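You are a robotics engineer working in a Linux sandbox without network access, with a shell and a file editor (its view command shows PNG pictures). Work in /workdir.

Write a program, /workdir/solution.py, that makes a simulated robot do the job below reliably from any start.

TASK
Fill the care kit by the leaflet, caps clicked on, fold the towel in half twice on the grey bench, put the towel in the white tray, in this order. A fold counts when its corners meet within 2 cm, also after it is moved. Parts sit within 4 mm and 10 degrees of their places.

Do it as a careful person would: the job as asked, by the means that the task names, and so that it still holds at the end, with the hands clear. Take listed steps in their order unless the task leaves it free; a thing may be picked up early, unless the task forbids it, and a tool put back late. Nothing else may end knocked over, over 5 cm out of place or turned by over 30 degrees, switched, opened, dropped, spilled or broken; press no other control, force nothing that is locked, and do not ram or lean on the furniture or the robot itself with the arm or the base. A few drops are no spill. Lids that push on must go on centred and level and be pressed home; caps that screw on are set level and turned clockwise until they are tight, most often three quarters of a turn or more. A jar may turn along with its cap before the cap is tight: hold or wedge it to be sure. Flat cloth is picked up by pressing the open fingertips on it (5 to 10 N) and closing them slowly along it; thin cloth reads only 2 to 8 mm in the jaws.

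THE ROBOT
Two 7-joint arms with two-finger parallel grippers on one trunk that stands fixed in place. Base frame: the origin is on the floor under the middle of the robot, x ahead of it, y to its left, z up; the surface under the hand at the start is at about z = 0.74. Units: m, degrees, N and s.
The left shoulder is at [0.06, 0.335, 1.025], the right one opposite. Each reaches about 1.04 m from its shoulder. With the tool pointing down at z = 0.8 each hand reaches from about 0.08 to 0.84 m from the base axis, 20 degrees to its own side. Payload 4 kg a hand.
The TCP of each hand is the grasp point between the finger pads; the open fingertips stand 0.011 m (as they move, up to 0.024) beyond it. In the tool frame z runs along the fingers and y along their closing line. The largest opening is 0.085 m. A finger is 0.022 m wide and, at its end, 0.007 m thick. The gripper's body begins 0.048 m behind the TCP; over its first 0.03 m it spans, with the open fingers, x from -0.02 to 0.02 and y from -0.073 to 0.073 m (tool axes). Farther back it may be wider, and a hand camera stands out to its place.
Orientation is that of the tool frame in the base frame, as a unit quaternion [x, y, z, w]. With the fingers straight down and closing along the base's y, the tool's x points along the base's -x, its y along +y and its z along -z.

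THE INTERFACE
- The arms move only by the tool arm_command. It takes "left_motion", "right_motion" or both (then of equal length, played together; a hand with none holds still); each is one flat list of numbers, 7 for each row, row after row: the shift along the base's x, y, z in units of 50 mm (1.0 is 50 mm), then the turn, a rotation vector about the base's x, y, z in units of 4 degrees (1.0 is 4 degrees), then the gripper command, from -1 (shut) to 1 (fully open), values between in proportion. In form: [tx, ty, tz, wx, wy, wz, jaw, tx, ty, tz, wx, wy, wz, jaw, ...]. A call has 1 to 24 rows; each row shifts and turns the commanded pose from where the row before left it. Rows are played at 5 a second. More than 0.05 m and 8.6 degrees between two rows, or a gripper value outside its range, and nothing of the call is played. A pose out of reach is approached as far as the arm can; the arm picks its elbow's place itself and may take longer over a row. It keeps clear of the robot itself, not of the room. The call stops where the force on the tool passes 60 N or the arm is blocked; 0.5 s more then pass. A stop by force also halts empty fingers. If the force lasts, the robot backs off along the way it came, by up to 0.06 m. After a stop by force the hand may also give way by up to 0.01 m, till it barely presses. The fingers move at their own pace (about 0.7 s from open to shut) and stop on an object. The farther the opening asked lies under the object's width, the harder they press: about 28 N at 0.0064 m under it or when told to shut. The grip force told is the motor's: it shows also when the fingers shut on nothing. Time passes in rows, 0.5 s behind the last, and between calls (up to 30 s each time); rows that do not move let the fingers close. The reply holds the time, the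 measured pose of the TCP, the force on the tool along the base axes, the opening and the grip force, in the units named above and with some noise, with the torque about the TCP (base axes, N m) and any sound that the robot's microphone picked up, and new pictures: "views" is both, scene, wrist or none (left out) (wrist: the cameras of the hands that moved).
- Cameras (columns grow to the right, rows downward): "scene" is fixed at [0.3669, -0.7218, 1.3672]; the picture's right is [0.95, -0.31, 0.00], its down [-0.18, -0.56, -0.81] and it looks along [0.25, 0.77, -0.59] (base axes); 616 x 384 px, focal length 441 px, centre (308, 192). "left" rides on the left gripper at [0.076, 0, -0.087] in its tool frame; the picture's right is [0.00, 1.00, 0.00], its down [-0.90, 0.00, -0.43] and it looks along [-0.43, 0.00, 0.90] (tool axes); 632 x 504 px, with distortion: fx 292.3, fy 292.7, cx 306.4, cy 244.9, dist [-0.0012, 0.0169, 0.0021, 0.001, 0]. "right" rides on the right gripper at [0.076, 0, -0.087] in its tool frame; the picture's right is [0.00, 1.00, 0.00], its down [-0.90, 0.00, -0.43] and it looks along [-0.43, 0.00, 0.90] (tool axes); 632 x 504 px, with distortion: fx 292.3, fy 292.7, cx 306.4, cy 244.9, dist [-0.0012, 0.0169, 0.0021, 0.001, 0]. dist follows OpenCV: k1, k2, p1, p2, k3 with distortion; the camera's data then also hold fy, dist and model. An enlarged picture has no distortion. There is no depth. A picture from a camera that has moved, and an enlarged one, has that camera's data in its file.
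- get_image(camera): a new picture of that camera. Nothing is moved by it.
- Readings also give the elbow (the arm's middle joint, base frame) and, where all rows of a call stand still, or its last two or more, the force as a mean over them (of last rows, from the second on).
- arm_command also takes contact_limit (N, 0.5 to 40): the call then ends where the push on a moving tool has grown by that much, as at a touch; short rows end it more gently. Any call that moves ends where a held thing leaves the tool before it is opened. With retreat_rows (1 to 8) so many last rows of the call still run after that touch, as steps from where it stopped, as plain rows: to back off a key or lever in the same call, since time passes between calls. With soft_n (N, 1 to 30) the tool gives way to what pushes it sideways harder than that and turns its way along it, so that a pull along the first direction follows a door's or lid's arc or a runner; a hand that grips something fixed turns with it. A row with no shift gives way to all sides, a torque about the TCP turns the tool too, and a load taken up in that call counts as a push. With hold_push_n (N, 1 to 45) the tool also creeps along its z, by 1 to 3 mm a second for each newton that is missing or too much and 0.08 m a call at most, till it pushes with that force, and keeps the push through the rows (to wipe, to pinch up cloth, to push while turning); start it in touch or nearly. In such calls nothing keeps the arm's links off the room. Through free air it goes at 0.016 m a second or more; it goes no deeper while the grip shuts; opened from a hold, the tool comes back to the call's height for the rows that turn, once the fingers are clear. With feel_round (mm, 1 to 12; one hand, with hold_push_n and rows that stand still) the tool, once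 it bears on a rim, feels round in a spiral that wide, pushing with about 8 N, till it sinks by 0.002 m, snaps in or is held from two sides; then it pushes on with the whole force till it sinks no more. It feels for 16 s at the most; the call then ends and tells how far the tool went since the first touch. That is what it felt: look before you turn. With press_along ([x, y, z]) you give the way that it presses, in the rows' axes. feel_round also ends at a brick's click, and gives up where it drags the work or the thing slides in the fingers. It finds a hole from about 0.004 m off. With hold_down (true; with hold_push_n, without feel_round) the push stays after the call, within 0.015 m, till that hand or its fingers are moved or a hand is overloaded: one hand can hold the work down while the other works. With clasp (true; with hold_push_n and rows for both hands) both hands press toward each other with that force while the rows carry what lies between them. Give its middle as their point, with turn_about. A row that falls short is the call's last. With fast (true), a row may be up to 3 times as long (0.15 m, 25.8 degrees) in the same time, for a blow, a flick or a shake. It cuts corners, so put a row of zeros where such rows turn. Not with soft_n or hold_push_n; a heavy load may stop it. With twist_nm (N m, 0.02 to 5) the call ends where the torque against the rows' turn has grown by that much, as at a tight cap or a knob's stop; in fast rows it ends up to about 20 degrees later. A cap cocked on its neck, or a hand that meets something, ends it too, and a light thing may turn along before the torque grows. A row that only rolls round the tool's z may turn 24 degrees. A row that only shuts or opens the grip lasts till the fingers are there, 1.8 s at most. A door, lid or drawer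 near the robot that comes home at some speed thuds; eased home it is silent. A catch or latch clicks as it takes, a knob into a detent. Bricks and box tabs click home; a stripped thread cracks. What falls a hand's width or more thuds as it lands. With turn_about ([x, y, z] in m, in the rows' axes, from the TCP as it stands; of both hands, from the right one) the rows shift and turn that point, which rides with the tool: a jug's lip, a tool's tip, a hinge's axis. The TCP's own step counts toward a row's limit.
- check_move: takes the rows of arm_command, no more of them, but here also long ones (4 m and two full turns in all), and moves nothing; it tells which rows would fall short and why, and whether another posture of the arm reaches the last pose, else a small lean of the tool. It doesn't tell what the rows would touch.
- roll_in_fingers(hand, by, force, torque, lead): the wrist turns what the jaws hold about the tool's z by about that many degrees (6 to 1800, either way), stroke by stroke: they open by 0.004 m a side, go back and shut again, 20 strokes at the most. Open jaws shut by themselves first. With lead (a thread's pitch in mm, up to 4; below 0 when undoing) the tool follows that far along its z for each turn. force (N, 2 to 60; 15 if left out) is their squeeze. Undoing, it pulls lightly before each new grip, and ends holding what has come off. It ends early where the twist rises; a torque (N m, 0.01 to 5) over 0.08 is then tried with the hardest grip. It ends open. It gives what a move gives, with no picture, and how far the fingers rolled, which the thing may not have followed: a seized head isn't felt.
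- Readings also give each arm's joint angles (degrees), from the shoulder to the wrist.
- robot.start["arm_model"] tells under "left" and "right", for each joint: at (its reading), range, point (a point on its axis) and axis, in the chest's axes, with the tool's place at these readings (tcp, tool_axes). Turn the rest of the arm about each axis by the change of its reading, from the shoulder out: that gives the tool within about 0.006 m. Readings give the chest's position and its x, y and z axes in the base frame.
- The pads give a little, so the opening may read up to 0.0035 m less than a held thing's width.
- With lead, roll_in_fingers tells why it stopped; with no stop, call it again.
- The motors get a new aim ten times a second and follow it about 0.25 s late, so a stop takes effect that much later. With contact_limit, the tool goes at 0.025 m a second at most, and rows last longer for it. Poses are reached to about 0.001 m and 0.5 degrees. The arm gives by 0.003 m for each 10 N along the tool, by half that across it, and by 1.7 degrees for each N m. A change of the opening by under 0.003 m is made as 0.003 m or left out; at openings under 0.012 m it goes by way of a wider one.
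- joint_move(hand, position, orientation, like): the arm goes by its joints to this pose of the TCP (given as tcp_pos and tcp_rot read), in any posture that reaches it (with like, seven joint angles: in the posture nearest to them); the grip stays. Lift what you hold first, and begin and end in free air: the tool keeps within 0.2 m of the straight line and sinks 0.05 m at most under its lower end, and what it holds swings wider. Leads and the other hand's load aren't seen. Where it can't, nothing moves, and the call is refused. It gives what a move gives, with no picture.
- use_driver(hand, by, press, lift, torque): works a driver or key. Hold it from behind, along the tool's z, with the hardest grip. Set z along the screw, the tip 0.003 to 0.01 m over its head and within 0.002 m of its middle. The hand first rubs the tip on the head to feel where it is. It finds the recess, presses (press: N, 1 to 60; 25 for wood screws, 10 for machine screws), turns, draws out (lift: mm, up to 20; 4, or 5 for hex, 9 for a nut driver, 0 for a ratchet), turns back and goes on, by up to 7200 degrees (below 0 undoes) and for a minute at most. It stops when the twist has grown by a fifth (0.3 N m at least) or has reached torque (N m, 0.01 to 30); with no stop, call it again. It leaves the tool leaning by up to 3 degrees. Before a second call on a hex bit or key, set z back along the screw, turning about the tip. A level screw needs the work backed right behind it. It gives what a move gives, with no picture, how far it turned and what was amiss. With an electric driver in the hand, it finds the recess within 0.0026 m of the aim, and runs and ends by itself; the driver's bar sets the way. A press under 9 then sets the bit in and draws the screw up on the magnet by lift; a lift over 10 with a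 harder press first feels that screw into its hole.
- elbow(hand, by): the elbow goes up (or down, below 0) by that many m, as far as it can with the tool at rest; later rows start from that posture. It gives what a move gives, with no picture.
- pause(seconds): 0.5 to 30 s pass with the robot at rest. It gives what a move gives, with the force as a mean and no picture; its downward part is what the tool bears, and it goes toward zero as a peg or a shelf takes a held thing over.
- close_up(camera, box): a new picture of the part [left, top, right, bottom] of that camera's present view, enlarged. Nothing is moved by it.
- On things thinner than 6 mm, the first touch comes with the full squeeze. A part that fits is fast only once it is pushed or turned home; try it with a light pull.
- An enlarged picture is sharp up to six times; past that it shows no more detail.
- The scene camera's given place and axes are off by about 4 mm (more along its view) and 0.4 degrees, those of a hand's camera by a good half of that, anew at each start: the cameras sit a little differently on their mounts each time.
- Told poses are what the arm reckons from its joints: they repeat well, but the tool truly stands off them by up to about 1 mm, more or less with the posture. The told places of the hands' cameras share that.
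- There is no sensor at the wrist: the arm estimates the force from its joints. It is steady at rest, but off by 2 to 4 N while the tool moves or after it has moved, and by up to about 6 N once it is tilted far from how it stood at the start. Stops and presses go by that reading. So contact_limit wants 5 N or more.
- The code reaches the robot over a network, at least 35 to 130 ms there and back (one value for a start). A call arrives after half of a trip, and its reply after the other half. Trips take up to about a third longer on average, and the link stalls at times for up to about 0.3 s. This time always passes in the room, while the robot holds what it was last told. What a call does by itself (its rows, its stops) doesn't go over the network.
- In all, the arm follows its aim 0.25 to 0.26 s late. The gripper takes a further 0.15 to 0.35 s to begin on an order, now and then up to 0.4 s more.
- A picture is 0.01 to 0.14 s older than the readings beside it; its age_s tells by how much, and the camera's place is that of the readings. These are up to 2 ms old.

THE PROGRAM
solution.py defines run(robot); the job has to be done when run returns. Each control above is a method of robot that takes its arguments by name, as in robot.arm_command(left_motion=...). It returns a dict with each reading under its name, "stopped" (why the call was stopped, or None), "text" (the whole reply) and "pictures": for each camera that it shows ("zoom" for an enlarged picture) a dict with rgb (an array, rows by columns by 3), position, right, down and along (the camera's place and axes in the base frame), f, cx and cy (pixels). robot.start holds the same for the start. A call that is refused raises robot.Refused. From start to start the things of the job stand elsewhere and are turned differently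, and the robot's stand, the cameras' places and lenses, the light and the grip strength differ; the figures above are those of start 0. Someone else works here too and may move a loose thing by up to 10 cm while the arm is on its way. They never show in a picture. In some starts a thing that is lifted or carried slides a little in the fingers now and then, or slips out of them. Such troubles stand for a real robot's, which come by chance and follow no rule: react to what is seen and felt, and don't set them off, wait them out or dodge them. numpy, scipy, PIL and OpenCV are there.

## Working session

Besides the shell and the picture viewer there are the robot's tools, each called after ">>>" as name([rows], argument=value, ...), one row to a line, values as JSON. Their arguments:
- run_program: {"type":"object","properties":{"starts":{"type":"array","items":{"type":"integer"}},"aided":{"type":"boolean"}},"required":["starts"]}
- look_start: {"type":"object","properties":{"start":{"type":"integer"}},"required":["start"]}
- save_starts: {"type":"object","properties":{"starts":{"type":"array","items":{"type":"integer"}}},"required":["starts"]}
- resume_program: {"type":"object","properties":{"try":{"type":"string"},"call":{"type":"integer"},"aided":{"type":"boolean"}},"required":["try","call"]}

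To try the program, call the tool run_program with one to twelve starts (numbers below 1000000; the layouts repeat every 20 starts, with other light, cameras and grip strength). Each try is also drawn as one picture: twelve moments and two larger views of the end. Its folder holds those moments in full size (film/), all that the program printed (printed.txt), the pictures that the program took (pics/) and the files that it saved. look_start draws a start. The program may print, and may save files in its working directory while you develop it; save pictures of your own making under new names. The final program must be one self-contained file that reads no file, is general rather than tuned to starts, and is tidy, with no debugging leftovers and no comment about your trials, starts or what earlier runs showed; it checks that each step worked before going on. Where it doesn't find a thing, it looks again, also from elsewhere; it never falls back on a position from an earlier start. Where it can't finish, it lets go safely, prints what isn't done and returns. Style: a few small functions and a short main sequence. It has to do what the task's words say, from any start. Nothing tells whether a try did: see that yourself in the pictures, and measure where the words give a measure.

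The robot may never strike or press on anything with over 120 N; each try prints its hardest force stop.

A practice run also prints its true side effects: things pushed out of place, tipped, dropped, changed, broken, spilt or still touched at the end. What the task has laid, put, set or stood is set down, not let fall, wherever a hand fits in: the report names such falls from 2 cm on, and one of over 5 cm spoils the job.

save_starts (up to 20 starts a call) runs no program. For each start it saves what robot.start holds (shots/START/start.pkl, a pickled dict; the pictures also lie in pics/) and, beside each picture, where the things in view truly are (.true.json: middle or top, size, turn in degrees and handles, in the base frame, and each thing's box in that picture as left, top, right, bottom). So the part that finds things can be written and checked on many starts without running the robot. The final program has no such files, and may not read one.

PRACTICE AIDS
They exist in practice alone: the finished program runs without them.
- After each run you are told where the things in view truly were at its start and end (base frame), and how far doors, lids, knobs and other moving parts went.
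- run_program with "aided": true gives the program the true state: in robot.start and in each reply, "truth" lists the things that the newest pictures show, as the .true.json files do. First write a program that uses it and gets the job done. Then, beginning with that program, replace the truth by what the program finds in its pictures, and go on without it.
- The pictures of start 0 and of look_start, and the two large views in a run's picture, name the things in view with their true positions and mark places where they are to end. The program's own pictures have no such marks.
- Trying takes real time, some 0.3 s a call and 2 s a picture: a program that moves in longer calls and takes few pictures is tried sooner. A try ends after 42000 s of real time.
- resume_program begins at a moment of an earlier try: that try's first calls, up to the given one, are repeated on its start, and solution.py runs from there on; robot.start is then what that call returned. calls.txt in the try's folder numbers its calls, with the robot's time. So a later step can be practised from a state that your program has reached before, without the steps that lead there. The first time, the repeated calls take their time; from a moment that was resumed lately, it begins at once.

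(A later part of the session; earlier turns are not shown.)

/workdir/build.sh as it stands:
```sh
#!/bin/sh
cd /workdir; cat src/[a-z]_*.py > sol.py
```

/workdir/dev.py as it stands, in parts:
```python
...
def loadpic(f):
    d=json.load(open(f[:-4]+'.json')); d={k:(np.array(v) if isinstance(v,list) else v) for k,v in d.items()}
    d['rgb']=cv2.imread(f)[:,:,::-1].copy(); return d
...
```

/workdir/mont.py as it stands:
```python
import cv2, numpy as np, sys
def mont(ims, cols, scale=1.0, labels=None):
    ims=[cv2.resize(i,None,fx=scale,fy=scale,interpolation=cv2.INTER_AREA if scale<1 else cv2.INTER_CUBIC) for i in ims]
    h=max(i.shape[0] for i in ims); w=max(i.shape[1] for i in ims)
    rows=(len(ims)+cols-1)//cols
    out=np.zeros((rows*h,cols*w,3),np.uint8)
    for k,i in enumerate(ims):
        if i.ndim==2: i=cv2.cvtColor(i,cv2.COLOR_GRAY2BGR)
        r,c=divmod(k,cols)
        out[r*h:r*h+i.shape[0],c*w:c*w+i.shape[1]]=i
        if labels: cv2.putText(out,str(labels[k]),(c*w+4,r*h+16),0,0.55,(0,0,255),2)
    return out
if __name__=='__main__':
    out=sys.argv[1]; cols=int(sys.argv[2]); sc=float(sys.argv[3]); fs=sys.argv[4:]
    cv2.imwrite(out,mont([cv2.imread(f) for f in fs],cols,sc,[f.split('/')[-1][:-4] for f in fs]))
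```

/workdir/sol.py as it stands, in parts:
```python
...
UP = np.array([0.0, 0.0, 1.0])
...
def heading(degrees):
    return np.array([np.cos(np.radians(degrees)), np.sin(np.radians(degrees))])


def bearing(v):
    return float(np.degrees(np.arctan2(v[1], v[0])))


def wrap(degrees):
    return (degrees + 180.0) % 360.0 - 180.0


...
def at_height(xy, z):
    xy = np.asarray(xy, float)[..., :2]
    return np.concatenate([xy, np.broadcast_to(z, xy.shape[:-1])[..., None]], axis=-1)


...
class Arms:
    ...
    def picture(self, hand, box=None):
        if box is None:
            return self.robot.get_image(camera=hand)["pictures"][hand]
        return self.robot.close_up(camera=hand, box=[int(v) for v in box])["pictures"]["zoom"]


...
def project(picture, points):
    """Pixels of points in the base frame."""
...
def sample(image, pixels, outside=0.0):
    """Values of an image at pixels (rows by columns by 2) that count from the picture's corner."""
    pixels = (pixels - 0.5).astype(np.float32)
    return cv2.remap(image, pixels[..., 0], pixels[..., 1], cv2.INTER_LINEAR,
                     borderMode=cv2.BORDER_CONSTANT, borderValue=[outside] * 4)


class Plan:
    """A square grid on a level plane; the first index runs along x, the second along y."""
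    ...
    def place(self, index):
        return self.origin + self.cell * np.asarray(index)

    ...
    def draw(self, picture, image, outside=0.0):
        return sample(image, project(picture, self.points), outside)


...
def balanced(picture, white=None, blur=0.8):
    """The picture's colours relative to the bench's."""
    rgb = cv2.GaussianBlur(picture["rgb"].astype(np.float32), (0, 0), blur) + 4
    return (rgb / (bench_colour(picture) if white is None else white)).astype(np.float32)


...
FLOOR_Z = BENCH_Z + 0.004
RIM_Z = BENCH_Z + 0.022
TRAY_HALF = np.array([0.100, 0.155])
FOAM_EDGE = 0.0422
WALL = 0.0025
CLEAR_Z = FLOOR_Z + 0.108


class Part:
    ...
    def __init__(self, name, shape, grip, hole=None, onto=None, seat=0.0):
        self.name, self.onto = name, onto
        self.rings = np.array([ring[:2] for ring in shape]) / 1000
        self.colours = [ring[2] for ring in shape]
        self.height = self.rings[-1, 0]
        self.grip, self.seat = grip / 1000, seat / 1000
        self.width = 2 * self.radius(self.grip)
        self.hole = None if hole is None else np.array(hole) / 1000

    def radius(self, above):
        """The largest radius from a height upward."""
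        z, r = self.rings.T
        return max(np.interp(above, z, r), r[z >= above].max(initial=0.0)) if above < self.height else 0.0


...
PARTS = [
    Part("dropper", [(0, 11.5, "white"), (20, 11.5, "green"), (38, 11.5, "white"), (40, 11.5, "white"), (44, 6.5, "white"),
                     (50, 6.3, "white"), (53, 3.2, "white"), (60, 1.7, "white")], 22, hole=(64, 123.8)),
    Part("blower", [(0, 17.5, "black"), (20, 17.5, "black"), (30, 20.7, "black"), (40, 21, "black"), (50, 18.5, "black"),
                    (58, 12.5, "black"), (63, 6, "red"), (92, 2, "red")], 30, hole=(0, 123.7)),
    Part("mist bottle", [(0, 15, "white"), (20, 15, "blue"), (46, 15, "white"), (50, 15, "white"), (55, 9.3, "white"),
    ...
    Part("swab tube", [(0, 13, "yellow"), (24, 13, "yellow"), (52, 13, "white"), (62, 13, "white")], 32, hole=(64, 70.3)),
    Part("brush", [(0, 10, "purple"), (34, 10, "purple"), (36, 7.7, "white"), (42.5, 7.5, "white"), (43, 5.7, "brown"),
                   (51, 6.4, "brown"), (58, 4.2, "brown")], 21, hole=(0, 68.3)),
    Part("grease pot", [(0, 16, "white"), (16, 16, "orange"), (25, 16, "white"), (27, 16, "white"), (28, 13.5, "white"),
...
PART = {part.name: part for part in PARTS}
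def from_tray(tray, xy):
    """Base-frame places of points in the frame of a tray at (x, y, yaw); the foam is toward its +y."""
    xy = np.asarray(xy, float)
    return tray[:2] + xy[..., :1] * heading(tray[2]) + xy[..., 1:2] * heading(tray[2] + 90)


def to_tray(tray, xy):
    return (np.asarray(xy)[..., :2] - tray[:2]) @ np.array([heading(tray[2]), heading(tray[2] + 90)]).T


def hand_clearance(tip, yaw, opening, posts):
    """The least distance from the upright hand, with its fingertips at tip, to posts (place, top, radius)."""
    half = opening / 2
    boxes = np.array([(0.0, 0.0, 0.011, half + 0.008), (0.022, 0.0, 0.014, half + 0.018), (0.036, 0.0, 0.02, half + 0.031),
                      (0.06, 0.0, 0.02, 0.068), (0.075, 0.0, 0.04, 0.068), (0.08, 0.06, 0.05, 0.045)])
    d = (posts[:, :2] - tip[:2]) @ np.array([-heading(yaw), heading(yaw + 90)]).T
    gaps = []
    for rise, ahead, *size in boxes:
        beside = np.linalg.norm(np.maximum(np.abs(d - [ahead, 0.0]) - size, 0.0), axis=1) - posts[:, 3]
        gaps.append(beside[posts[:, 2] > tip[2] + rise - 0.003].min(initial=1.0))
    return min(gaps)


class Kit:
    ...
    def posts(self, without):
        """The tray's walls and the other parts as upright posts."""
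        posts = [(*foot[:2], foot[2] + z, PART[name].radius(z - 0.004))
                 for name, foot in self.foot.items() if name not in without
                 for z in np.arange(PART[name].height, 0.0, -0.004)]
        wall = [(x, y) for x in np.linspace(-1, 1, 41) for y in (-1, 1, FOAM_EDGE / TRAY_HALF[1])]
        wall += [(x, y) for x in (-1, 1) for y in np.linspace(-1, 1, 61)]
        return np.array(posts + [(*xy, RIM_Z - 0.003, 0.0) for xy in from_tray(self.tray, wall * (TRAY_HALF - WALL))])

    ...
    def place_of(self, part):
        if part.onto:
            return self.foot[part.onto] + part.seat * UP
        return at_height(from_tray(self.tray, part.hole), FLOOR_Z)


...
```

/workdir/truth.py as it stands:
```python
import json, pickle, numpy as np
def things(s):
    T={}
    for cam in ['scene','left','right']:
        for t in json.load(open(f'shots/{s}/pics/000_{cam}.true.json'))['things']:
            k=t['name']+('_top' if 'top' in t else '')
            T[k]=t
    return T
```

```bash
cd /workdir && (head -8 runs/013_start0/log.txt; sed -n '/purple cap yaw/,$p' runs/013_start0/log.txt) | cut -c1-190; for s in 0 7 8 13; do echo == $s; grep -E "MOVED|!!" runs/013_start$s/log.txt | cut -c1-200; grep -E "held" runs/013_start$s/log.txt | awk '{$1="";printf "%s;",$0}'; echo; grep rests runs/013_start$s/log.txt | awk '{$1="";printf "%s;",$0}'; echo; done
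```

```text
dropper yaw 283.0 gap 0.0139
   shut     t8.2 [0.6429, -0.1799, 0.79] F[0.7, 0.2, -1.1] w22.7 g27.3 None 
   over     t11.8 [0.4764, -0.324, 0.8978] F[1.5, 1.0, -0.8] w22.7 g26.7 None 
      held [-0.0004  0.      0.0004] 0
   near     t13.4 [0.4768, -0.3238, 0.8135] F[1.0, -0.5, -1.3] w22.7 g27.4 None 
   touch    t15.7 [0.4775, -0.324, 0.7919] F[2.1, -0.8, 0.6] w22.7 g27.0 stopped in row 7 (right hand): the force on the to 
   open     t16.9 [0.4775, -0.324, 0.7918] F[2.3, -0.9, -0.1] w36.8 g0.1 None 
      rests [ 62.9 124.5] 0.746 0
purple cap yaw 200.0 gap 0.0098
   shut     t97.2 [0.5725, -0.1038, 0.776] F[1.7, 1.1, -1.0] w19.5 g24.5 None 
   over     t100.4 [0.5541, -0.2863, 0.8841] F[1.3, 1.1, -0.2] w19.5 g25.1 None 
      held [-0.0001  0.0003  0.0002] 0
   near     t101.6 [0.5538, -0.2864, 0.84] F[0.9, 0.5, -0.4] w19.5 g24.9 None 
   touch    t104.1 [0.555, -0.286, 0.8153] F[1.2, 1.2, 0.8] w19.5 g25.3 stopped in row 9 (right hand): the force on the to 
      foot [ 0.555 -0.286  0.783] [ 0.555 -0.286  0.746]
   push     t106.3 [0.5546, -0.2858, 0.8142] F[1.7, 0.1, 1.0] w19.5 g25.0 stopped in row 6 (right hand): the force on the to ['heard: snap']
      foot [ 0.555 -0.286  0.782]
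   push     t108.3 [0.5547, -0.2858, 0.8142] F[1.3, 0.0, 0.6] w19.5 g25.1 stopped in row 6 (right hand): the force on the to 
      foot [ 0.555 -0.286  0.782]
   open     t109.7 [0.5541, -0.2856, 0.8137] F[1.8, -0.8, -0.3] w34.6 g0.0 None 
      rests [-0.4 67.2] 0.782 0
orange lid yaw 209.0 gap 0.0082
   shut     t115.8 [0.6174, -0.1162, 0.7692] F[1.4, 0.2, -0.2] w32.6 g24.6 None 
   over     t119.0 [0.6149, -0.306, 0.8774] F[1.9, 0.9, -1.4] w32.6 g24.1 None 
      held [0.0011 0.     0.0005] 0
   near     t120.6 [0.615, -0.3063, 0.8096] F[2.2, -0.6, -1.6] w32.6 g24.1 None 
   touch    t122.1 [0.6154, -0.3054, 0.8005] F[0.7, 0.5, 0.4] w32.6 g24.4 stopped in row 4 (right hand): the force on the to 
      foot [ 0.616 -0.305  0.775] [ 0.616 -0.305  0.746]
   push     t124.5 [0.6153, -0.3056, 0.7995] F[2.1, -0.7, 0.3] w32.6 g24.8 stopped in row 6 (right hand): the force on the to ['heard: snap']
      foot [ 0.616 -0.305  0.774]
   push     t126.5 [0.6155, -0.3054, 0.7995] F[0.9, -0.3, 0.2] w32.3 g24.5 stopped in row 6 (right hand): the force on the to 
      foot [ 0.616 -0.305  0.774]
   open     t127.8 [0.6152, -0.3062, 0.7981] F[2.8, 0.1, -1.6] w47.7 g0.0 None 
      rests [-65.2  69.5] 0.774 0
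green cap yaw 179.0 gap 0.0125
   shut     t134.4 [0.5336, -0.0949, 0.7725] F[0.4, -0.4, 1.0] w17.9 g27.3 None 
   over     t137.8 [0.4771, -0.3258, 0.8807] F[1.7, 0.7, -1.5] w17.9 g27.6 None 
      held [ 0.0009 -0.0002  0.0007] 0
   near     t139.1 [0.4772, -0.3252, 0.8384] F[0.9, -1.4, -0.6] w17.9 g27.8 None 
   touch    t141.1 [0.4785, -0.3256, 0.8195] F[2.5, -0.1, 3.0] w17.9 g28.0 stopped in row 7 (right hand): the force on the to 
      foot [ 0.479 -0.326  0.791] [ 0.478 -0.326  0.746]
   push     t143.1 [0.4788, -0.3255, 0.8194] F[0.9, -1.1, 1.0] w17.9 g27.7 stopped in row 6 (right hand): the force on the to 
      foot [ 0.479 -0.326  0.791]
   push     t144.9 [0.4787, -0.325, 0.8184] F[0.6, 0.2, 0.0] w17.9 g27.7 stopped in row 6 (right hand): the force on the to ['heard: snap']
      foot [ 0.479 -0.325  0.79 ]
   open     t146.2 [0.4782, -0.3259, 0.8186] F[1.5, 1.0, -1.0] w32.0 g0.1 None 
      rests [ 62.7 125.5] 0.79 0
blue cap yaw 167.0 gap 0.0113
   shut     t153.1 [0.6628, -0.1289, 0.7755] F[1.3, 1.0, -0.5] w23.7 g24.6 None 
   over     t156.6 [0.5983, -0.3588, 0.8838] F[2.0, 1.0, -1.0] w23.7 g24.6 None 
      held [ 0.0007 -0.0002 -0.0007] 0
   near     t157.8 [0.5993, -0.3588, 0.8555] F[1.5, 0.1, -2.0] w23.7 g23.8 None 
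   touch    t160.1 [0.5998, -0.358, 0.8328] F[1.8, -0.5, 0.1] w23.7 g24.1 stopped in row 8 (right hand): the force on the to 
      foot [ 0.6   -0.358  0.801] [ 0.6   -0.358  0.746]
   push     t162.4 [0.6004, -0.3583, 0.8318] F[0.7, 1.5, -0.1] w23.7 g24.2 stopped in row 6 (right hand): the force on the to ['heard: snap']
      foot [ 0.601 -0.358  0.8  ]
   push     t164.2 [0.6004, -0.3583, 0.8315] F[-1.0, -0.3, 16.4] w23.7 g24.0 None 
      foot [ 0.601 -0.358  0.8  ]
   open     t166.3 [0.6001, -0.3584, 0.8317] F[2.0, -1.5, -1.7] w38.4 g0.0 None 
      rests [-63.5 124.8] 0.8 0
== 0
 [-0.0004 0. 0.0004] 0; [ 0.0003 0.0001 -0. ] 0; [-0.0003 -0.0003 0.0006] 0; [ 0.0004 -0.0008 0.0002] 0; [ 0.0001 -0.0001 -0.0002] 0; [ 0. 0.0003 -0.0004] 0; [-0.0001 0.0003 0.0002] 0; [0.0011 0. 0.0005] 0; [ 0.0009 -0.0002 0.0007] 0; [ 0.0007 -0.0002 -0.0007] 0;
 [ 62.9 124.5] 0.746 0; [ 0.8 124.5] 0.746 0; [-63.5 124.8] 0.746 0; [63.8 70.9] 0.746 0; [-0.4 67.2] 0.746 0; [-64.5 70.7] 0.746 0; [-0.4 67.2] 0.782 0; [-65.2 69.5] 0.774 0; [ 62.7 125.5] 0.79 0; [-63.5 124.8] 0.8 0;
== 7
 [ 0.0005 0.0003 -0.001 ] 0; [ 0. 0.001 -0.0008] 0; [-0.0002 -0.0008 0.0005] 0; [ 0.0008 -0.0002 0.0006] 0; [ 0.0009 -0.0012 -0.0004] 1; [-0.0006 0.0012 0.0002] 1; [ 0.0009 -0.0015 -0.0001] 0; [0.0002 0.0003 0.0006] 0; [-0.0005 -0.0001 0.0003] 0; [0.0002 0.0002 0.0005] 1;
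 [ 63.2 123.6] 0.746 0; [ 0.8 124.5] 0.746 0; [-64.4 124.6] 0.746 0; [64.1 70. ] 0.746 0; [-0.4 67.2] 0.746 0; [-63.3 70. ] 0.746 0; [-0.4 67.2] 0.782 0; [-63.3 70. ] 0.774 0; [ 62.9 124.5] 0.791 0; [-65.4 124.3] 0.801 0;
== 8
 [0.0008 0.0002 0.0001] 0; [0.0005 0. 0.0008] 0; [ 0. -0.0004 0.0003] 0; [0.0008 0.0005 0.0003] 1; [ 0.0005 -0.0001 0.0002] 1; [-0.0001 0.0006 -0.0001] 0; [ 0.0004 0.0004 -0.0006] 0; [-0.0002 0.0014 0.0007] 0; [ 0.0005 0. -0.0004] 0; [0.0014 0. 0.0006] 0;
 [ 64.4 124.1] 0.746 0; [ 0.5 124. ] 0.746 0; [-63.6 124.8] 0.746 0; [64.8 70.3] 0.746 0; [ 1.2 68.2] 0.746 0; [-64.3 70.9] 0.746 0; [ 1. 69.2] 0.782 0; [-64.5 71.9] 0.775 0; [ 64.3 125.1] 0.791 0; [-63.8 125.8] 0.801 0;
== 13
!! fell short {'right': [0.627, -0.464, 0.796, 253.9, 0.0, 0.0, 0.011]}
!! ['t: 145.1', 'left_tcp_pos: [0.3763, -0.0105, 1.0868]', 'left_force: [1.1, 1.6, -0.6]', 'left_joint angles: [33.7, 22.6, -21.0, 72.2, 8.0, 86.5, 126.1]', 'right_tcp_pos: [0.6288, -0.4635, 0.8108]',
!! fell short {'right': [0.629, -0.464, 0.877, 253.831, 0.389, -0.137, 0.032]}
!! ['t: 148.2', 'left_tcp_pos: [0.3769, -0.0111, 1.0867]', 'left_force: [0.9, 1.8, -1.9]', 'left_joint angles: [33.7, 22.6, -21.0, 72.2, 8.0, 86.5, 126.1]', 'right_tcp_pos: [0.6265, -0.4636, 0.862]', 
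!! fell short {'right': [0.628, -0.336, 0.808, 268.379, 0.078, -0.244, 0.017]}
!! ['t: 165.1', 'left_tcp_pos: [0.3763, -0.0108, 1.0868]', 'left_force: [-0.3, 1.4, -0.4]', 'left_joint angles: [33.7, 22.6, -21.0, 72.2, 8.0, 86.5, 126.1]', 'right_tcp_pos: [0.6292, -0.3355, 0.8228]'
!! fell short {'right': [0.629, -0.336, 0.877, 268.379, 0.244, 0.078, 0.038]}
!! ['t: 168.2', 'left_tcp_pos: [0.3769, -0.0111, 1.0868]', 'left_force: [-0.3, 0.9, -1.3]', 'left_joint angles: [33.7, 22.6, -21.0, 72.2, 8.0, 86.5, 126.1]', 'right_tcp_pos: [0.6276, -0.3362, 0.8628]'
 [ 0. -0.0007 -0.0008] 1; [ 0. -0.0008 -0.0003] 1; [-0.0003 -0.0008 0.0004] 0; [-0.0001 -0.0003 0.0002] 1; [ 0.001 -0.0012 -0.0001] 1; [0.0003 0.0001 0.0003] 0; [-0.0002 0.0001 0.0003] 0; [0.0002 0.0003 0.0018] 0; [-0.0002 -0.0004 0.0015] 1; [ 0. -0.0005 0. ] 0;
 [ 64. 124.] 0.746 0; [ 0. 124.] 0.746 0; [-64. 124.] 0.746 0; [64. 70.] 0.746 0; [ 1. 69.] 0.746 0; [-65. 71.] 0.746 0; [ 1. 69.] 0.783 0; [-65. 71.] 0.774 0; [ 63. 124.] 0.79 0; [-64. 125.] 0.8 0;
```

```bash
cd /workdir
cp solution.py exp_kit1.py; grep '!!' runs/013_start13/log.txt | sed -n 2p | cut -c300-900; cat > kd.py <<'EOF'
import json,glob,numpy as np,dev
NAMES={'dropper':'anti-fog dropper','blower':'black dust blower','mist bottle':'lens mist bottle','swab tube':'yellow swab tube','brush':'purple lens brush','grease pot':'seal grease pot','purple cap':'purple brush cap','orange lid':'orange grease lid','green cap':'green dropper cap','blue cap':'blue mist cap'}
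def data(run):
    fs=sorted(glob.glob(run+'/pics/*_right.png'))[1:]
    M=[json.loads(l) for l in open(run+'/meta.jsonl') if l.strip()]
    assert len(fs)==len(M),(len(fs),len(M))
    for f,m in zip(fs,M):
        T={t['name']:t for t in m['truth'] if 'centre' in t}
        m['foot']={n:np.array([*T[k]['centre'][:2],T[k]['foot_top_z'][0]]) for n,k in NAMES.items() if k in T}
        m['tray']=np.array([*T['white tray']['centre'][:2],T['white tray']['yaw']]) if 'white tray' in T else None
        m['file']=f
    return M
EOF
python3 - <<'EOF'
import cv2,kd
from mont import mont
M=kd.data('runs/013_start8')
tags=['survey','hover dropper','down dropper','carry dropper','near dropper','after dropper','hover grease pot','carry grease pot','hover orange lid','carry orange lid','near green cap','after blue cap']
ms=[[m for m in M if m['tag']==t][0] for t in tags]
cv2.imwrite('viz/a.png',mont([cv2.imread(m['file']) for m in ms],4,0.72,tags))
EOF
```

```text
]', "right joints allow a turn about the tool's z of: [300.0, -120.0]"]
```

View /workdir/viz/a.png

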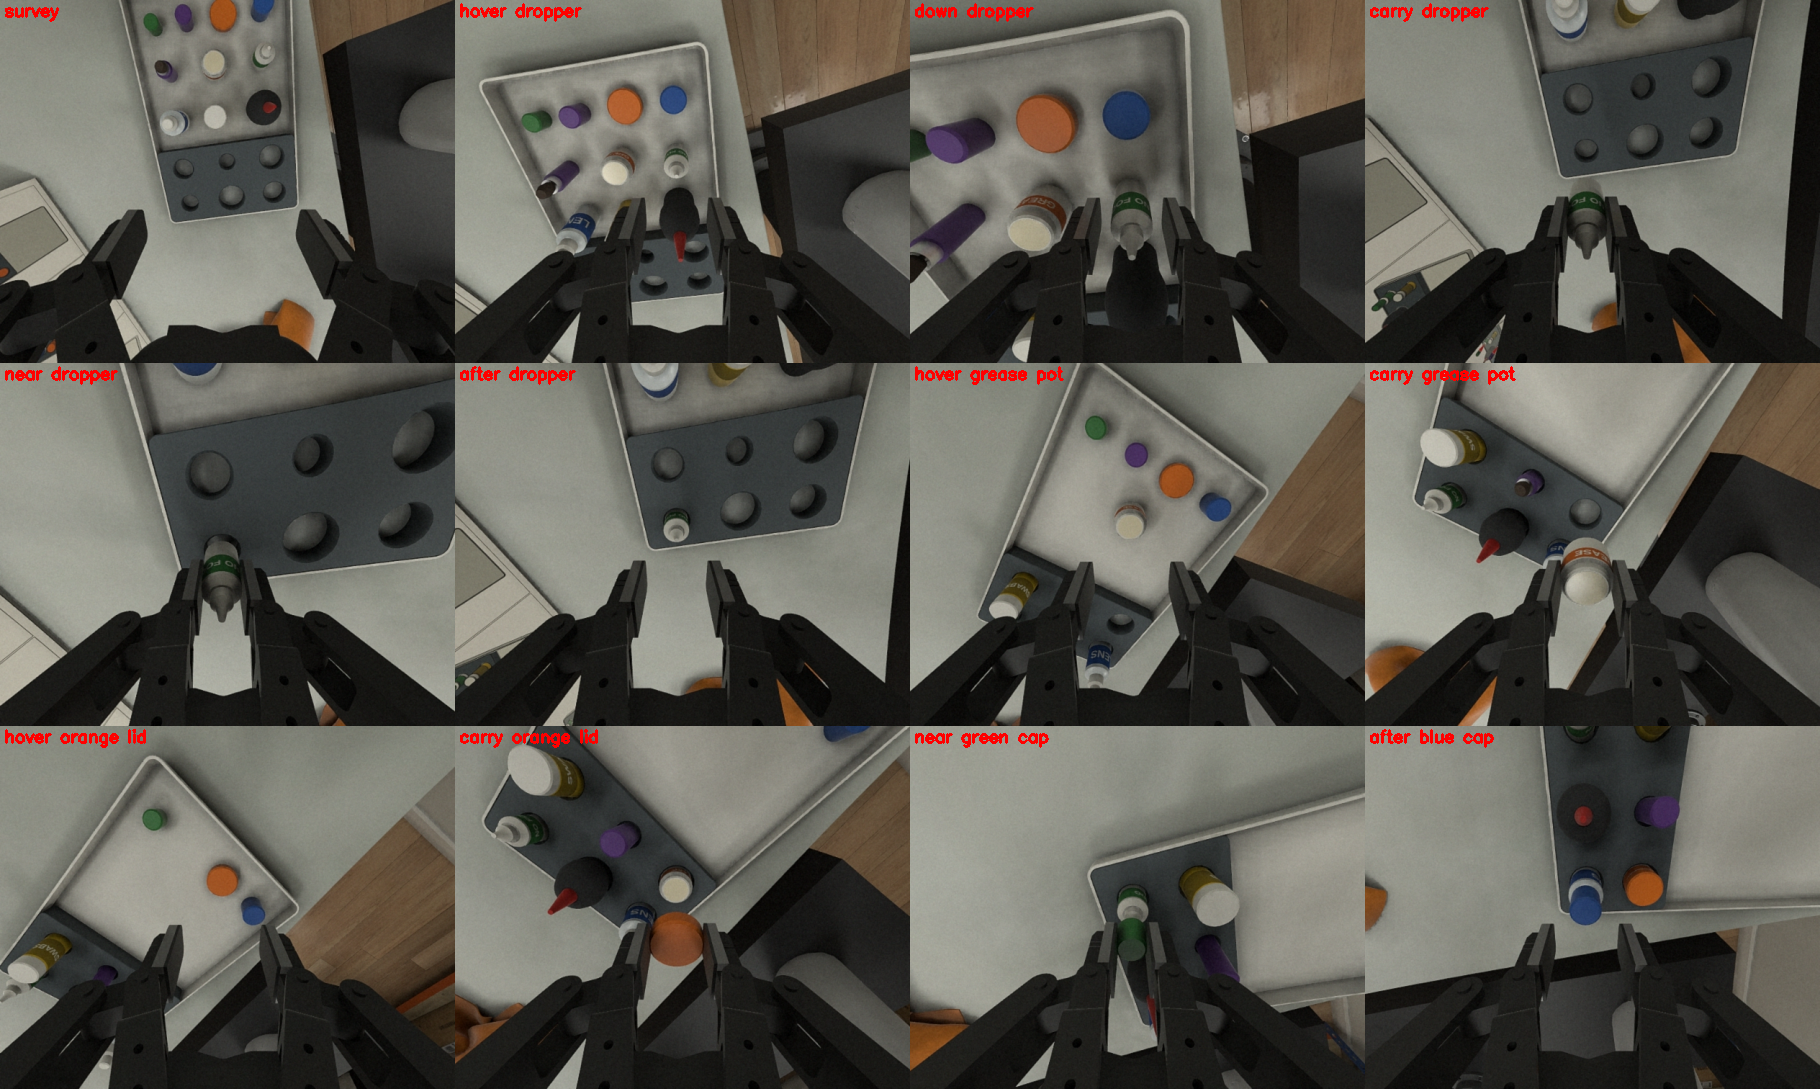

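```bash
cd /workdir && cat > m4.py <<'EOF'
import kd,dev,numpy as np,cv2
from sol import *
import collections
C=collections.defaultdict(list)
for s in (0,7,8,13):
  for m in kd.data(f'runs/013_start{s}'):
    kind,*nm=m['tag'].split(' ',1)
    if kind not in('hover','down','carry','after'): continue
    pic=dev.loadpic(m['file']); rgb=balanced(pic); part=PART[nm[0]]; f=m['foot'][part.name]
    b=bearing(pic['position']-f); z,r=part.rings.T
    for i,c in enumerate(part.colours):
        if i<len(z)-1:
            if z[i+1]-z[i]<0.006 or (kind=='after' and z[i]<.016): continue
            P=f+at_height((r[i]+r[i+1])/2*np.array([heading(b+a) for a in(-25,0,25)]),(z[i]+z[i+1])/2)
        else: P=f+at_height(0.3*r[i]*np.array([heading(b+a) for a in(-120,0,120)]),z[i])
        v=np.median(sample(rgb,project(pic,P)[None])[0],axis=0)
        if v.min()>0: C[(c,part.name)].append(v)
    if kind=='hover':
        t=m['tray']
        for nme,P in(('foam',[[-32,97],[32,97],[32,60]]),):
            v=np.median(sample(rgb,project(pic,at_height(from_tray(t,np.array(P)/1000),RIM_Z))[None])[0],axis=0)
            if v.min()>0: C[(nme,'')].append(v)
for k in sorted(C):
    v=np.log(np.array(C[k])); a=v[:,0]-(v[:,1]+v[:,2])/2; b=(v[:,1]-v[:,2])*0.866
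    hue=np.degrees(np.arctan2(b,a)); h0=np.median(hue); hue=h0+wrap(hue-h0)
    print(f'{k[0]:7s}{k[1]:12s}',len(v),'hue',np.percentile(hue,[10,50,90]).round(),'sat',np.percentile(np.hypot(a,b),[10,50,90]).round(2),'max',np.exp(np.percentile(v.max(1),[10,50,90])).round(2))
EOF
python3 m4.py
```

```text
black  blower       76 hue [-196. -135.  -72.] sat [0.01 0.04 0.08] max [0.18 0.22 0.32]
blue   blue cap     28 hue [-147. -141. -134.] sat [0.33 0.65 0.94] max [0.43 0.6  0.93]
blue   mist bottle  16 hue [-145. -142. -137.] sat [0.22 0.51 0.81] max [0.41 0.59 0.82]
brown  brush        48 hue [12. 24. 30.] sat [0.13 0.2  0.26] max [0.18 0.26 0.39]
cream  grease pot   16 hue [39. 41. 44.] sat [0.08 0.14 0.17] max [0.66 1.19 1.33]
foam                35 hue [-153. -146.  -64.] sat [0.1  0.13 0.15] max [0.36 0.46 0.62]
green  dropper      16 hue [117. 123. 128.] sat [0.21 0.32 0.53] max [0.36 0.5  0.59]
green  green cap    28 hue [119. 126. 131.] sat [0.2  0.41 0.62] max [0.34 0.45 0.71]
orange grease pot   16 hue [16. 21. 29.] sat [0.11 0.38 0.91] max [0.42 0.79 1.05]
orange orange lid   28 hue [21. 29. 35.] sat [0.56 0.91 1.29] max [0.6  0.88 1.26]
purple brush        12 hue [-89. -87. -84.] sat [0.24 0.38 0.54] max [0.4  0.51 0.59]
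purple purple cap   28 hue [-92. -87. -85.] sat [0.22 0.44 0.63] max [0.38 0.55 0.83]
red    blower       32 hue [-1.  2.  5.] sat [0.3  1.05 1.3 ] max [0.38 0.61 0.91]
white  brush        16 hue [-99. -91. -83.] sat [0.05 0.13 0.52] max [0.45 0.57 0.71]
white  dropper      60 hue [-69.  25.  50.] sat [0.01 0.03 0.05] max [0.6  0.76 1.19]
white  grease pot   28 hue [-14.  21.  35.] sat [0.02 0.03 0.05] max [0.78 0.88 1.08]
white  mist bottle  60 hue [-135.  -33.   50.] sat [0.01 0.02 0.04] max [0.63 0.81 1.24]
white  swab tube    32 hue [-108.    3.   48.] sat [0.01 0.02 0.16] max [0.81 0.96 1.33]
yellow swab tube    28 hue [47. 50. 52.] sat [0.3  0.64 1.15] max [0.54 0.68 0.93]
```

```bash
cd /workdir && python3 - <<'EOF'
s=open('src/b_kit.py').read()
i=s.index('def hand_clearance')
head,tail=s[:i],s[i:]
head=head.replace('(43, 5.7, "brown"),\n                   (51, 6.4, "brown"), (58, 4.2, "brown")]','(43, 5.7, "black"),\n                   (51, 6.4, "black"), (58, 4.2, "black")]').replace('"cream"','"white"').replace('seat=55','seat=54')
head=head.replace("WALL = 0.0025\n","INSIDE = TRAY_HALF - 0.0025\nHOLE_Z = FLOOR_Z + 0.002\n")
head=head.replace("CLEAR_Z = FLOOR_Z + 0.108\n",'CLEAR_Z = FLOOR_Z + 0.108\nHUES = {"red": 2, "orange": 28, "yellow": 50, "green": 124, "blue": -141, "purple": -87}\n')
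tail=tail.replace("(TRAY_HALF - WALL)","INSIDE").replace("part.hole), FLOOR_Z)","part.hole), HOLE_Z)")
vis='''def foam_template(yaw, cell):
    """The dark foam with its holes in light surroundings, as a plan."""
    middle = (FOAM_EDGE + INSIDE[1]) / 2
    xy = to_tray(np.array([0.0, 0.0, yaw]), Plan((0, 0), 0.13, cell, 0.0).points)
    beyond = (np.abs(xy) - [INSIDE[0], INSIDE[1] - middle]).max(axis=-1)
    image = np.where(beyond < 0, -1.0, 2.0) * (beyond < 0.018)
    for part in PARTS:
        if part.hole is not None:
            image[np.linalg.norm(xy - part.hole + [0.0, middle], axis=-1) < part.rings[0, 1]] = 0.0
    return image.astype(np.float32), middle


def find_tray(picture):
    """The tray's (x, y, yaw) from its foam and rim, or None."""
    plan = Plan((0.55, -0.2), 0.7, 0.004, RIM_Z)
    light = plan.draw(picture, np.clip(balanced(picture)[..., 1], 0.45, 0.85) - 0.65)
    guesses = []
    for yaw in range(0, 180, 4):
        template, middle = foam_template(yaw, plan.cell)
        fit = cv2.matchTemplate(light, template / np.abs(template).sum(), cv2.TM_CCORR)
        index = np.array(np.unravel_index(fit.argmax(), fit.shape)) + len(template) // 2
        guesses += [(fit.max(), (*plan.place(index) - middle * heading(y + 90), y)) for y in (yaw, yaw + 180)]
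    fits = [fit_tray([picture], np.array(tray), np.zeros(6), 0.012) for _, tray in sorted(guesses)[-4:]]
    tray, _, share = max(fits, key=lambda fit: fit[2])
    return tray if share > 0.6 else None


def remounted(picture, mount):
    """The picture with its camera shifted and turned in its own axes."""
    axes = np.array([picture["right"], picture["down"], picture["along"]])
    right, down, along = Rotation.from_rotvec(mount[3:]).as_matrix().T @ axes
    return dict(picture, position=picture["position"] + mount[:3] @ axes, right=right, down=down, along=along)


def in_view(picture, pixels):
    """Which pixels lie in the picture and clear of the fingers."""
    rows, columns = picture["rgb"].shape[:2]
    fingers = (pixels[..., 1] > picture["cy"] + 25) & ("dist" in picture)
    return (pixels > 2).all(axis=-1) & (pixels < [columns - 2, rows - 2]).all(axis=-1) & ~fingers


def tray_edges(picture, tray, reach):
    """Where the steps from dark to light at the rim and the foam are seen: model points, pixels and
    normals in m a pixel. Also how many of the model's points were in view."""
    xs, ys = np.linspace(-0.085, 0.085, 30), np.linspace(-0.14, 0.14, 50)
    foam_z = FLOOR_Z if to_tray(tray, picture["position"])[1] < FOAM_EDGE else RIM_Z
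    model = np.array([(side * INSIDE[0], y, RIM_Z, side, 0) for side in (-1, 1) for y in ys]
                     + [(x, side * INSIDE[1], RIM_Z, 0, side) for side in (-1, 1) for x in xs]
                     + [(x, FOAM_EDGE, foam_z, 0, -1) for x in xs])
    points = at_height(from_tray(tray, model), model[:, 2])
    outward = at_height(from_tray(tray * [0, 0, 1], model[:, 3:]), 0.0)
    offsets = np.linspace(-reach, reach, 41)
    lines = project(picture, points[:, None] + offsets[:, None] * outward[:, None])
    rise = np.gradient(sample(cv2.GaussianBlur(picture["rgb"].mean(axis=2), (0, 0), 0.7), lines), offsets, axis=1)
    peak = rise.argmax(axis=1)
    weight = np.maximum(rise - 0.5 * rise.max(axis=1, keepdims=True), 0) * (np.abs(offsets - offsets[peak, None]) < 0.0015)
    found = points + outward * (weight @ offsets / (weight.sum(axis=1) + 1e-9))[:, None]
    pixels = project(picture, found)
    tangent = project(picture, found + 0.001 * np.cross(outward, UP)) - pixels
    scale = np.linalg.norm(found - picture["position"], axis=1) / picture["f"] / (np.linalg.norm(tangent, axis=1) + 1e-9)
    visible = in_view(picture, lines).all(axis=1)
    seen = visible & (peak > 1) & (peak < 39) & (rise.max(axis=1) > 3000)
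    return model[seen, :3], pixels[seen], (tangent[:, ::-1] * [-1, 1] * scale[:, None])[seen], visible.sum()


def fit_tray(pictures, tray, mount, reach):
    """The tray's pose, the camera's mounting error (refined only from several pictures),
    and the share of the edges in view that agree with them."""
    free = 9 if len(pictures) > 1 else 3
    state = np.r_[tray, mount]
    for width in (reach, max(reach / 2, 0.003), 0.003, 0.002):
        edges = [tray_edges(remounted(picture, state[3:]), state[:3], width) for picture in pictures]

        def misfit(change):
            trial = state + np.pad(change, (0, 9 - free)) * [1, 1, 400, 1, 1, 1, 3, 3, 3] / 1000
            gaps = [((project(remounted(picture, trial[3:]), at_height(from_tray(trial, model), model[:, 2])) - pixels)
                     * normals).sum(axis=1) for picture, (model, pixels, normals, _) in zip(pictures, edges)]
            return np.concatenate([0.2 * change[:3], 100 * trial[3:6], 40 * trial[6:], 1000 * np.concatenate(gaps)])

        result = least_squares(misfit, np.zeros(free), loss="cauchy", f_scale=150 * width, max_nfev=15)
        state = state + np.pad(result.x, (0, 9 - free)) * [1, 1, 400, 1, 1, 1, 3, 3, 3] / 1000
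    return state[:3], state[3:], np.sum(np.abs(result.fun[9:]) < 0.6) / max(sum(e[3] for e in edges), 40)


def colour_maps(picture):
    """For each colour's name, how much each pixel looks like it, from 0 to 1."""
    rgb = np.log(balanced(picture, blur=0.6))
    warm, lime = rgb[..., 0] - rgb[..., 1:].mean(axis=-1), 0.866 * (rgb[..., 1] - rgb[..., 2])
    hue = np.degrees(np.arctan2(lime, warm))
    vivid = np.clip((np.hypot(warm, lime) - 0.15) / 0.1, 0, 1)
    dark = np.clip((-0.75 - rgb.max(axis=-1)) / 0.3, 0, 1)
    maps = {name: vivid * np.exp(-(wrap(hue - own) / 18) ** 4) for name, own in HUES.items()}
    return dict(maps, black=dark, white=(1 - vivid) * (1 - dark))


def likeness(part, picture, feet):
    """For each foot place, how well the part's colours fit there (up to 1), and whether it is in view."""
    maps = picture.setdefault("maps", colour_maps(picture) if "maps" not in picture else None)
    sight = picture["position"] - feet - part.height / 2 * UP
    sight /= np.linalg.norm(sight, axis=1, keepdims=True)
    facing = np.arctan2(sight[:, 1], sight[:, 0])[:, None]

    def seen(colour, z, r, angles):
        turn = facing + np.radians(angles)
        points = feet[:, None] + np.stack([r * np.cos(turn), r * np.sin(turn), np.full(turn.shape, z)], axis=-1)
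        return sample(maps[colour], project(picture, points)).mean(axis=1)

    sums = {colour: np.zeros((2, len(feet))) for colour in part.colours}
    rings = np.vstack([part.rings, [part.height, 0.0]])
    for colour, low, high in zip(part.colours, rings, rings[1:]):
        area = np.maximum((high - low)[0] * np.linalg.norm(sight[:, :2], axis=1) - (high - low)[1] * sight[:, 2], 0.0)
        for share in (0.25, 0.75):
            sums[colour] += [area * seen(colour, *(low + share * (high - low)), [-50, -20, 20, 50]), area]
    score = np.prod([(0.1 + 0.9 * total / (area + 1e-5)) ** (0.5 if colour == "white" else 1)
                     for colour, (total, area) in sums.items()], axis=0)
    z = part.rings[part.colours.index(part.mark), 0]
    around = seen(part.mark, z, part.radius(z) + 0.005, [-90, -45, 0, 45, 90]) * 0.7
    around += seen(part.mark, part.height, part.radius(z) + 0.005, [-135, 135, 180]) * 0.3
    return score * (1 - around), in_view(picture, project(picture, feet + part.height / 2 * UP))


def edge_field(image, soft):
    """Edges as vectors of doubled direction, so that their polarity does not count."""
    image = cv2.GaussianBlur(image.astype(np.float32), (0, 0), 1.5)
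    gy, gx = np.gradient(image, axis=(0, 1))
    field = np.stack([(gx * gx - gy * gy).sum(axis=-1), (2 * gx * gy).sum(axis=-1)], axis=-1)
    size = np.sqrt(np.linalg.norm(field, axis=-1, keepdims=True))
    return field / (size * (size + soft) + 1e-9)


def fit_part(part, picture, foot, axes=((1, 0, 0), (0, 1, 0)), reach=0.006):
    """The foot's place, shifted along two axes till the part's outline lies on the picture's edges,
    and how strong those edges are (up to 1)."""
    turn = np.radians(np.arange(0, 360, 7.5))
    rings = np.array([np.stack([r * np.cos(turn), r * np.sin(turn), np.full(len(turn), z)], axis=1) for z, r in part.rings])
    middle = part.height * 0.6 * UP
    pixel = np.linalg.norm(foot + middle - picture["position"]) / picture["f"] / 3
    for margin in (int(reach / pixel), 5):
        circles = project(picture, foot + rings)
        corner = np.floor(circles.min(axis=(0, 1))) - 4
        size = np.minimum(3 * (np.ceil(circles.max(axis=(0, 1))) + 4 - corner), 900).astype(int)
        drawing = np.zeros((size[1], size[0], 8), np.float32)
        for k, colour in enumerate(part.colours):
            hull = cv2.convexHull(np.round(((circles[k:k + 2].reshape(-1, 2) - corner) * 3 - 0.5) * 16).astype(np.int32))
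            drawing[cv2.fillConvexPoly(np.zeros(size[::-1], np.uint8), hull, 1, shift=4) > 0] = np.eye(8)[part.colours.index(colour)]
        template = edge_field(drawing, 1.0)
        grid = (np.moveaxis(np.indices(size + 2 * margin), 0, -1).transpose(1, 0, 2) - margin + 0.5) / 3 + corner
        fit = cv2.matchTemplate(edge_field(sample(np.sqrt(picture["rgb"].astype(np.float32)), grid), 0.25), template, cv2.TM_CCORR)
        peak = np.array(np.unravel_index(fit.argmax(), fit.shape))
        near = np.linalg.norm(np.moveaxis(np.indices(fit.shape), 0, -1) - peak, axis=-1) < 4
        shift = (np.array(ndimage.center_of_mass(near * np.maximum(fit - 0.85 * fit.max(), 1e-9)))[::-1] - margin) / 3
        slopes = (project(picture, foot + middle + 0.001 * np.array(axes)) - project(picture, foot + middle)) / 0.001
        foot = foot + np.linalg.solve(slopes.T, shift) @ np.array(axes)
    return foot, fit.max() / np.linalg.norm(template, axis=-1).sum()


'''
head=head.replace('''        self.height = self.rings[-1, 0]''','''        self.mark = next(colour for colour in self.colours if colour in HUES)
        self.height = self.rings[-1, 0]''')
open('src/b_kit.py','w').write(head+vis+tail)
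EOF
./build.sh; cat > t1.py <<'EOF'
import pickle,time,numpy as np,glob,dev,kd,sol
from sol import *
from truth import things
for s in range(20):
    st=pickle.load(open(f'shots/{s}/start.pkl','rb')); t=things(s)['white tray']
    o=[]
    for cam in('right','left','scene'):
        t0=time.time(); tr=find_tray(st['pictures'][cam])
        o.append('-' if tr is None else f"{(tr[:2]-t['centre'][:2]).round(3)*1000} {wrap(tr[2]-t['yaw']):.1f}")
    print(s,o,round(time.time()-t0,1))
EOF
python3 t1.py
```

```text
0 ['[ 3. -3.] 0.0', '-', '-'] 0.3
1 ['-', '-', '-'] 0.3
2 ['[7. 2.] 0.2', '-', '-'] 0.3
3 ['-', '[-3.  1.] 0.1', '-'] 0.3
4 ['-', '-', '-'] 0.3
5 ['-', '-', '-'] 0.3
6 ['-', '-', '-'] 0.3
7 ['-', '-', '-'] 0.2
8 ['[-3.  1.] 0.1', '-', '-'] 0.3
9 ['-', '-', '-'] 0.3
10 ['-', '-', '[ 2. -5.] 0.1'] 0.3
11 ['-', '-', '-'] 0.3
12 ['-', '-', '-'] 0.3
13 ['[190.   0.] 180.0', '-', '-'] 0.3
14 ['[-2. -3.] 0.6', '-', '-'] 0.2
15 ['-', '-', '-'] 0.3
16 ['[ 1. -1.] 0.2', '-', '-'] 0.3
17 ['-', '-', '-'] 0.3
18 ['-', '-', '-'] 0.3
19 ['-', '-', '-'] 0.3
```

```bash
cd /workdir && python3 - <<'EOF'
s=open('src/b_kit.py').read()
s=s.replace("np.sum(np.abs(result.fun[9:]) < 0.6) / max(sum(e[3] for e in edges), 40)","np.sum(np.abs(result.fun[9:]) < 1.5) / (sum(e[3] for e in edges) + 15)")
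s=s.replace("    tray, _, share = max(fits, key=lambda fit: fit[2])\n","    tray, _, share = max(fits, key=lambda fit: fit[2])\n    print([(f[0].round(2).tolist(), f[2].round(2)) for f in fits], sorted(guesses)[-1][0])\n")
open('src/b_kit.py','w').write(s)
EOF
./build.sh; sed -i "s/for cam in('right','left','scene')/for cam in('right',)/" t1.py; sed -i "s/print(s,o,/print(s,t['centre'],t['yaw'],o,/" t1.py; python3 t1.py | cut -c1-220 | head -24; python3 mont.py viz/a.png 7 0.4 $(for s in $(seq 0 19); do echo shots/$s/pics/000_right.png; done)
```

```text
[([0.72, -0.61, 320.0], np.float64(0.0)), ([0.84, -0.46, 140.0], np.float64(0.0)), ([0.52, -0.41, 345.06], np.float64(0.45)), ([0.57, -0.22, 165.05], np.float64(0.77))] 0.10693802
0 [0.571, -0.221, 0.751] 165.0 ['[ 3. -3.] 0.0'] 0.3
[([0.68, -0.71, 324.0], np.float64(0.0)), ([0.79, -0.55, 144.0], np.float64(0.0)), ([0.68, -0.71, 320.05], np.float64(0.02)), ([0.8, -0.56, 140.0], np.float64(0.0))] 0.11228587
1 [0.536, -0.372, 0.751] 1.0 ['-'] 0.2
[([0.54, -0.52, 352.24], np.float64(0.47)), ([0.56, -0.32, 172.15], np.float64(0.89)), ([0.54, -0.52, 352.21], np.float64(0.46)), ([0.56, -0.32, 172.15], np.float64(0.87))] 0.12140693
2 [0.555, -0.325, 0.751] 172.0 ['[7. 2.] 0.2'] 0.3
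[([0.66, -0.29, 227.65], np.float64(0.1)), ([0.8, -0.44, 44.0], np.float64(0.0)), ([0.41, -0.33, 256.32], np.float64(0.47)), ([0.6, -0.38, 76.29], np.float64(0.5))] 0.100261316
3 [0.532, -0.418, 0.751] -14.0 ['-'] 0.3
[([0.65, -0.14, 224.89], np.float64(0.02)), ([0.79, -0.28, 44.0], np.float64(0.0)), ([0.47, -0.33, 339.18], np.float64(0.6)), ([0.53, -0.16, 159.13], np.float64(0.4))] 0.10292581
4 [0.471, -0.333, 0.751] -21.0 ['-'] 0.3
[([0.67, -0.73, 323.7], np.float64(0.04)), ([0.79, -0.58, 144.0], np.float64(0.0)), ([0.67, -0.73, 320.07], np.float64(0.02)), ([0.79, -0.58, 140.0], np.float64(0.0))] 0.112460144
5 [0.418, -0.404, 0.751] 83.0 ['-'] 0.2
[([0.69, -0.58, 320.0], np.float64(0.0)), ([0.82, -0.43, 140.0], np.float64(0.0)), ([0.69, -0.59, 324.0], np.float64(0.0)), ([0.81, -0.43, 144.0], np.float64(0.0))] 0.101584755
6 [0.565, -0.218, 0.751] -14.0 ['-'] 0.2
[([0.71, -0.13, 205.82], np.float64(0.17)), ([0.78, -0.31, 24.0], np.float64(0.0)), ([0.7, -0.13, 206.13], np.float64(0.07)), ([0.79, -0.31, 28.0], np.float64(0.0))] 0.115760334
7 [0.628, -0.425, 0.751] 75.0 ['-'] 0.3
[([0.34, -0.43, 350.1], np.float64(0.92)), ([0.38, -0.24, 169.92], np.float64(0.34)), ([0.34, -0.43, 350.09], np.float64(0.92)), ([0.38, -0.24, 169.95], np.float64(0.34))] 0.13147184
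8 [0.346, -0.428, 0.751] -10.0 ['[-3.  1.] 0.1'] 0.3
[([0.71, 0.1, 211.37], np.float64(0.14)), ([0.84, -0.05, 36.0], np.float64(0.0)), ([0.53, -0.18, 183.72], np.float64(0.8)), ([0.55, -0.38, 3.81], np.float64(0.4))] 0.12392235
9 [0.533, -0.183, 0.751] -176.0 ['[ 0. -1.] -0.3'] 0.3
[([0.66, -0.85, 315.44], np.float64(0.3)), ([0.79, -0.69, 136.0], np.float64(0.0)), ([0.67, -0.84, 316.95], np.float64(0.19)), ([0.78, -0.69, 140.0], np.float64(0.0))] 0.10927245
10 [0.36, -0.478, 0.751] 17.0 ['-'] 0.3
[([0.66, -0.85, 316.11], np.float64(0.33)), ([0.78, -0.7, 140.0], np.float64(0.0)), ([0.66, -0.85, 316.53], np.float64(0.35)), ([0.79, -0.7, 136.0], np.float64(0.0))] 0.0928794
11 [0.417, -0.382, 0.751] 165.0 ['-'] 0.3
```

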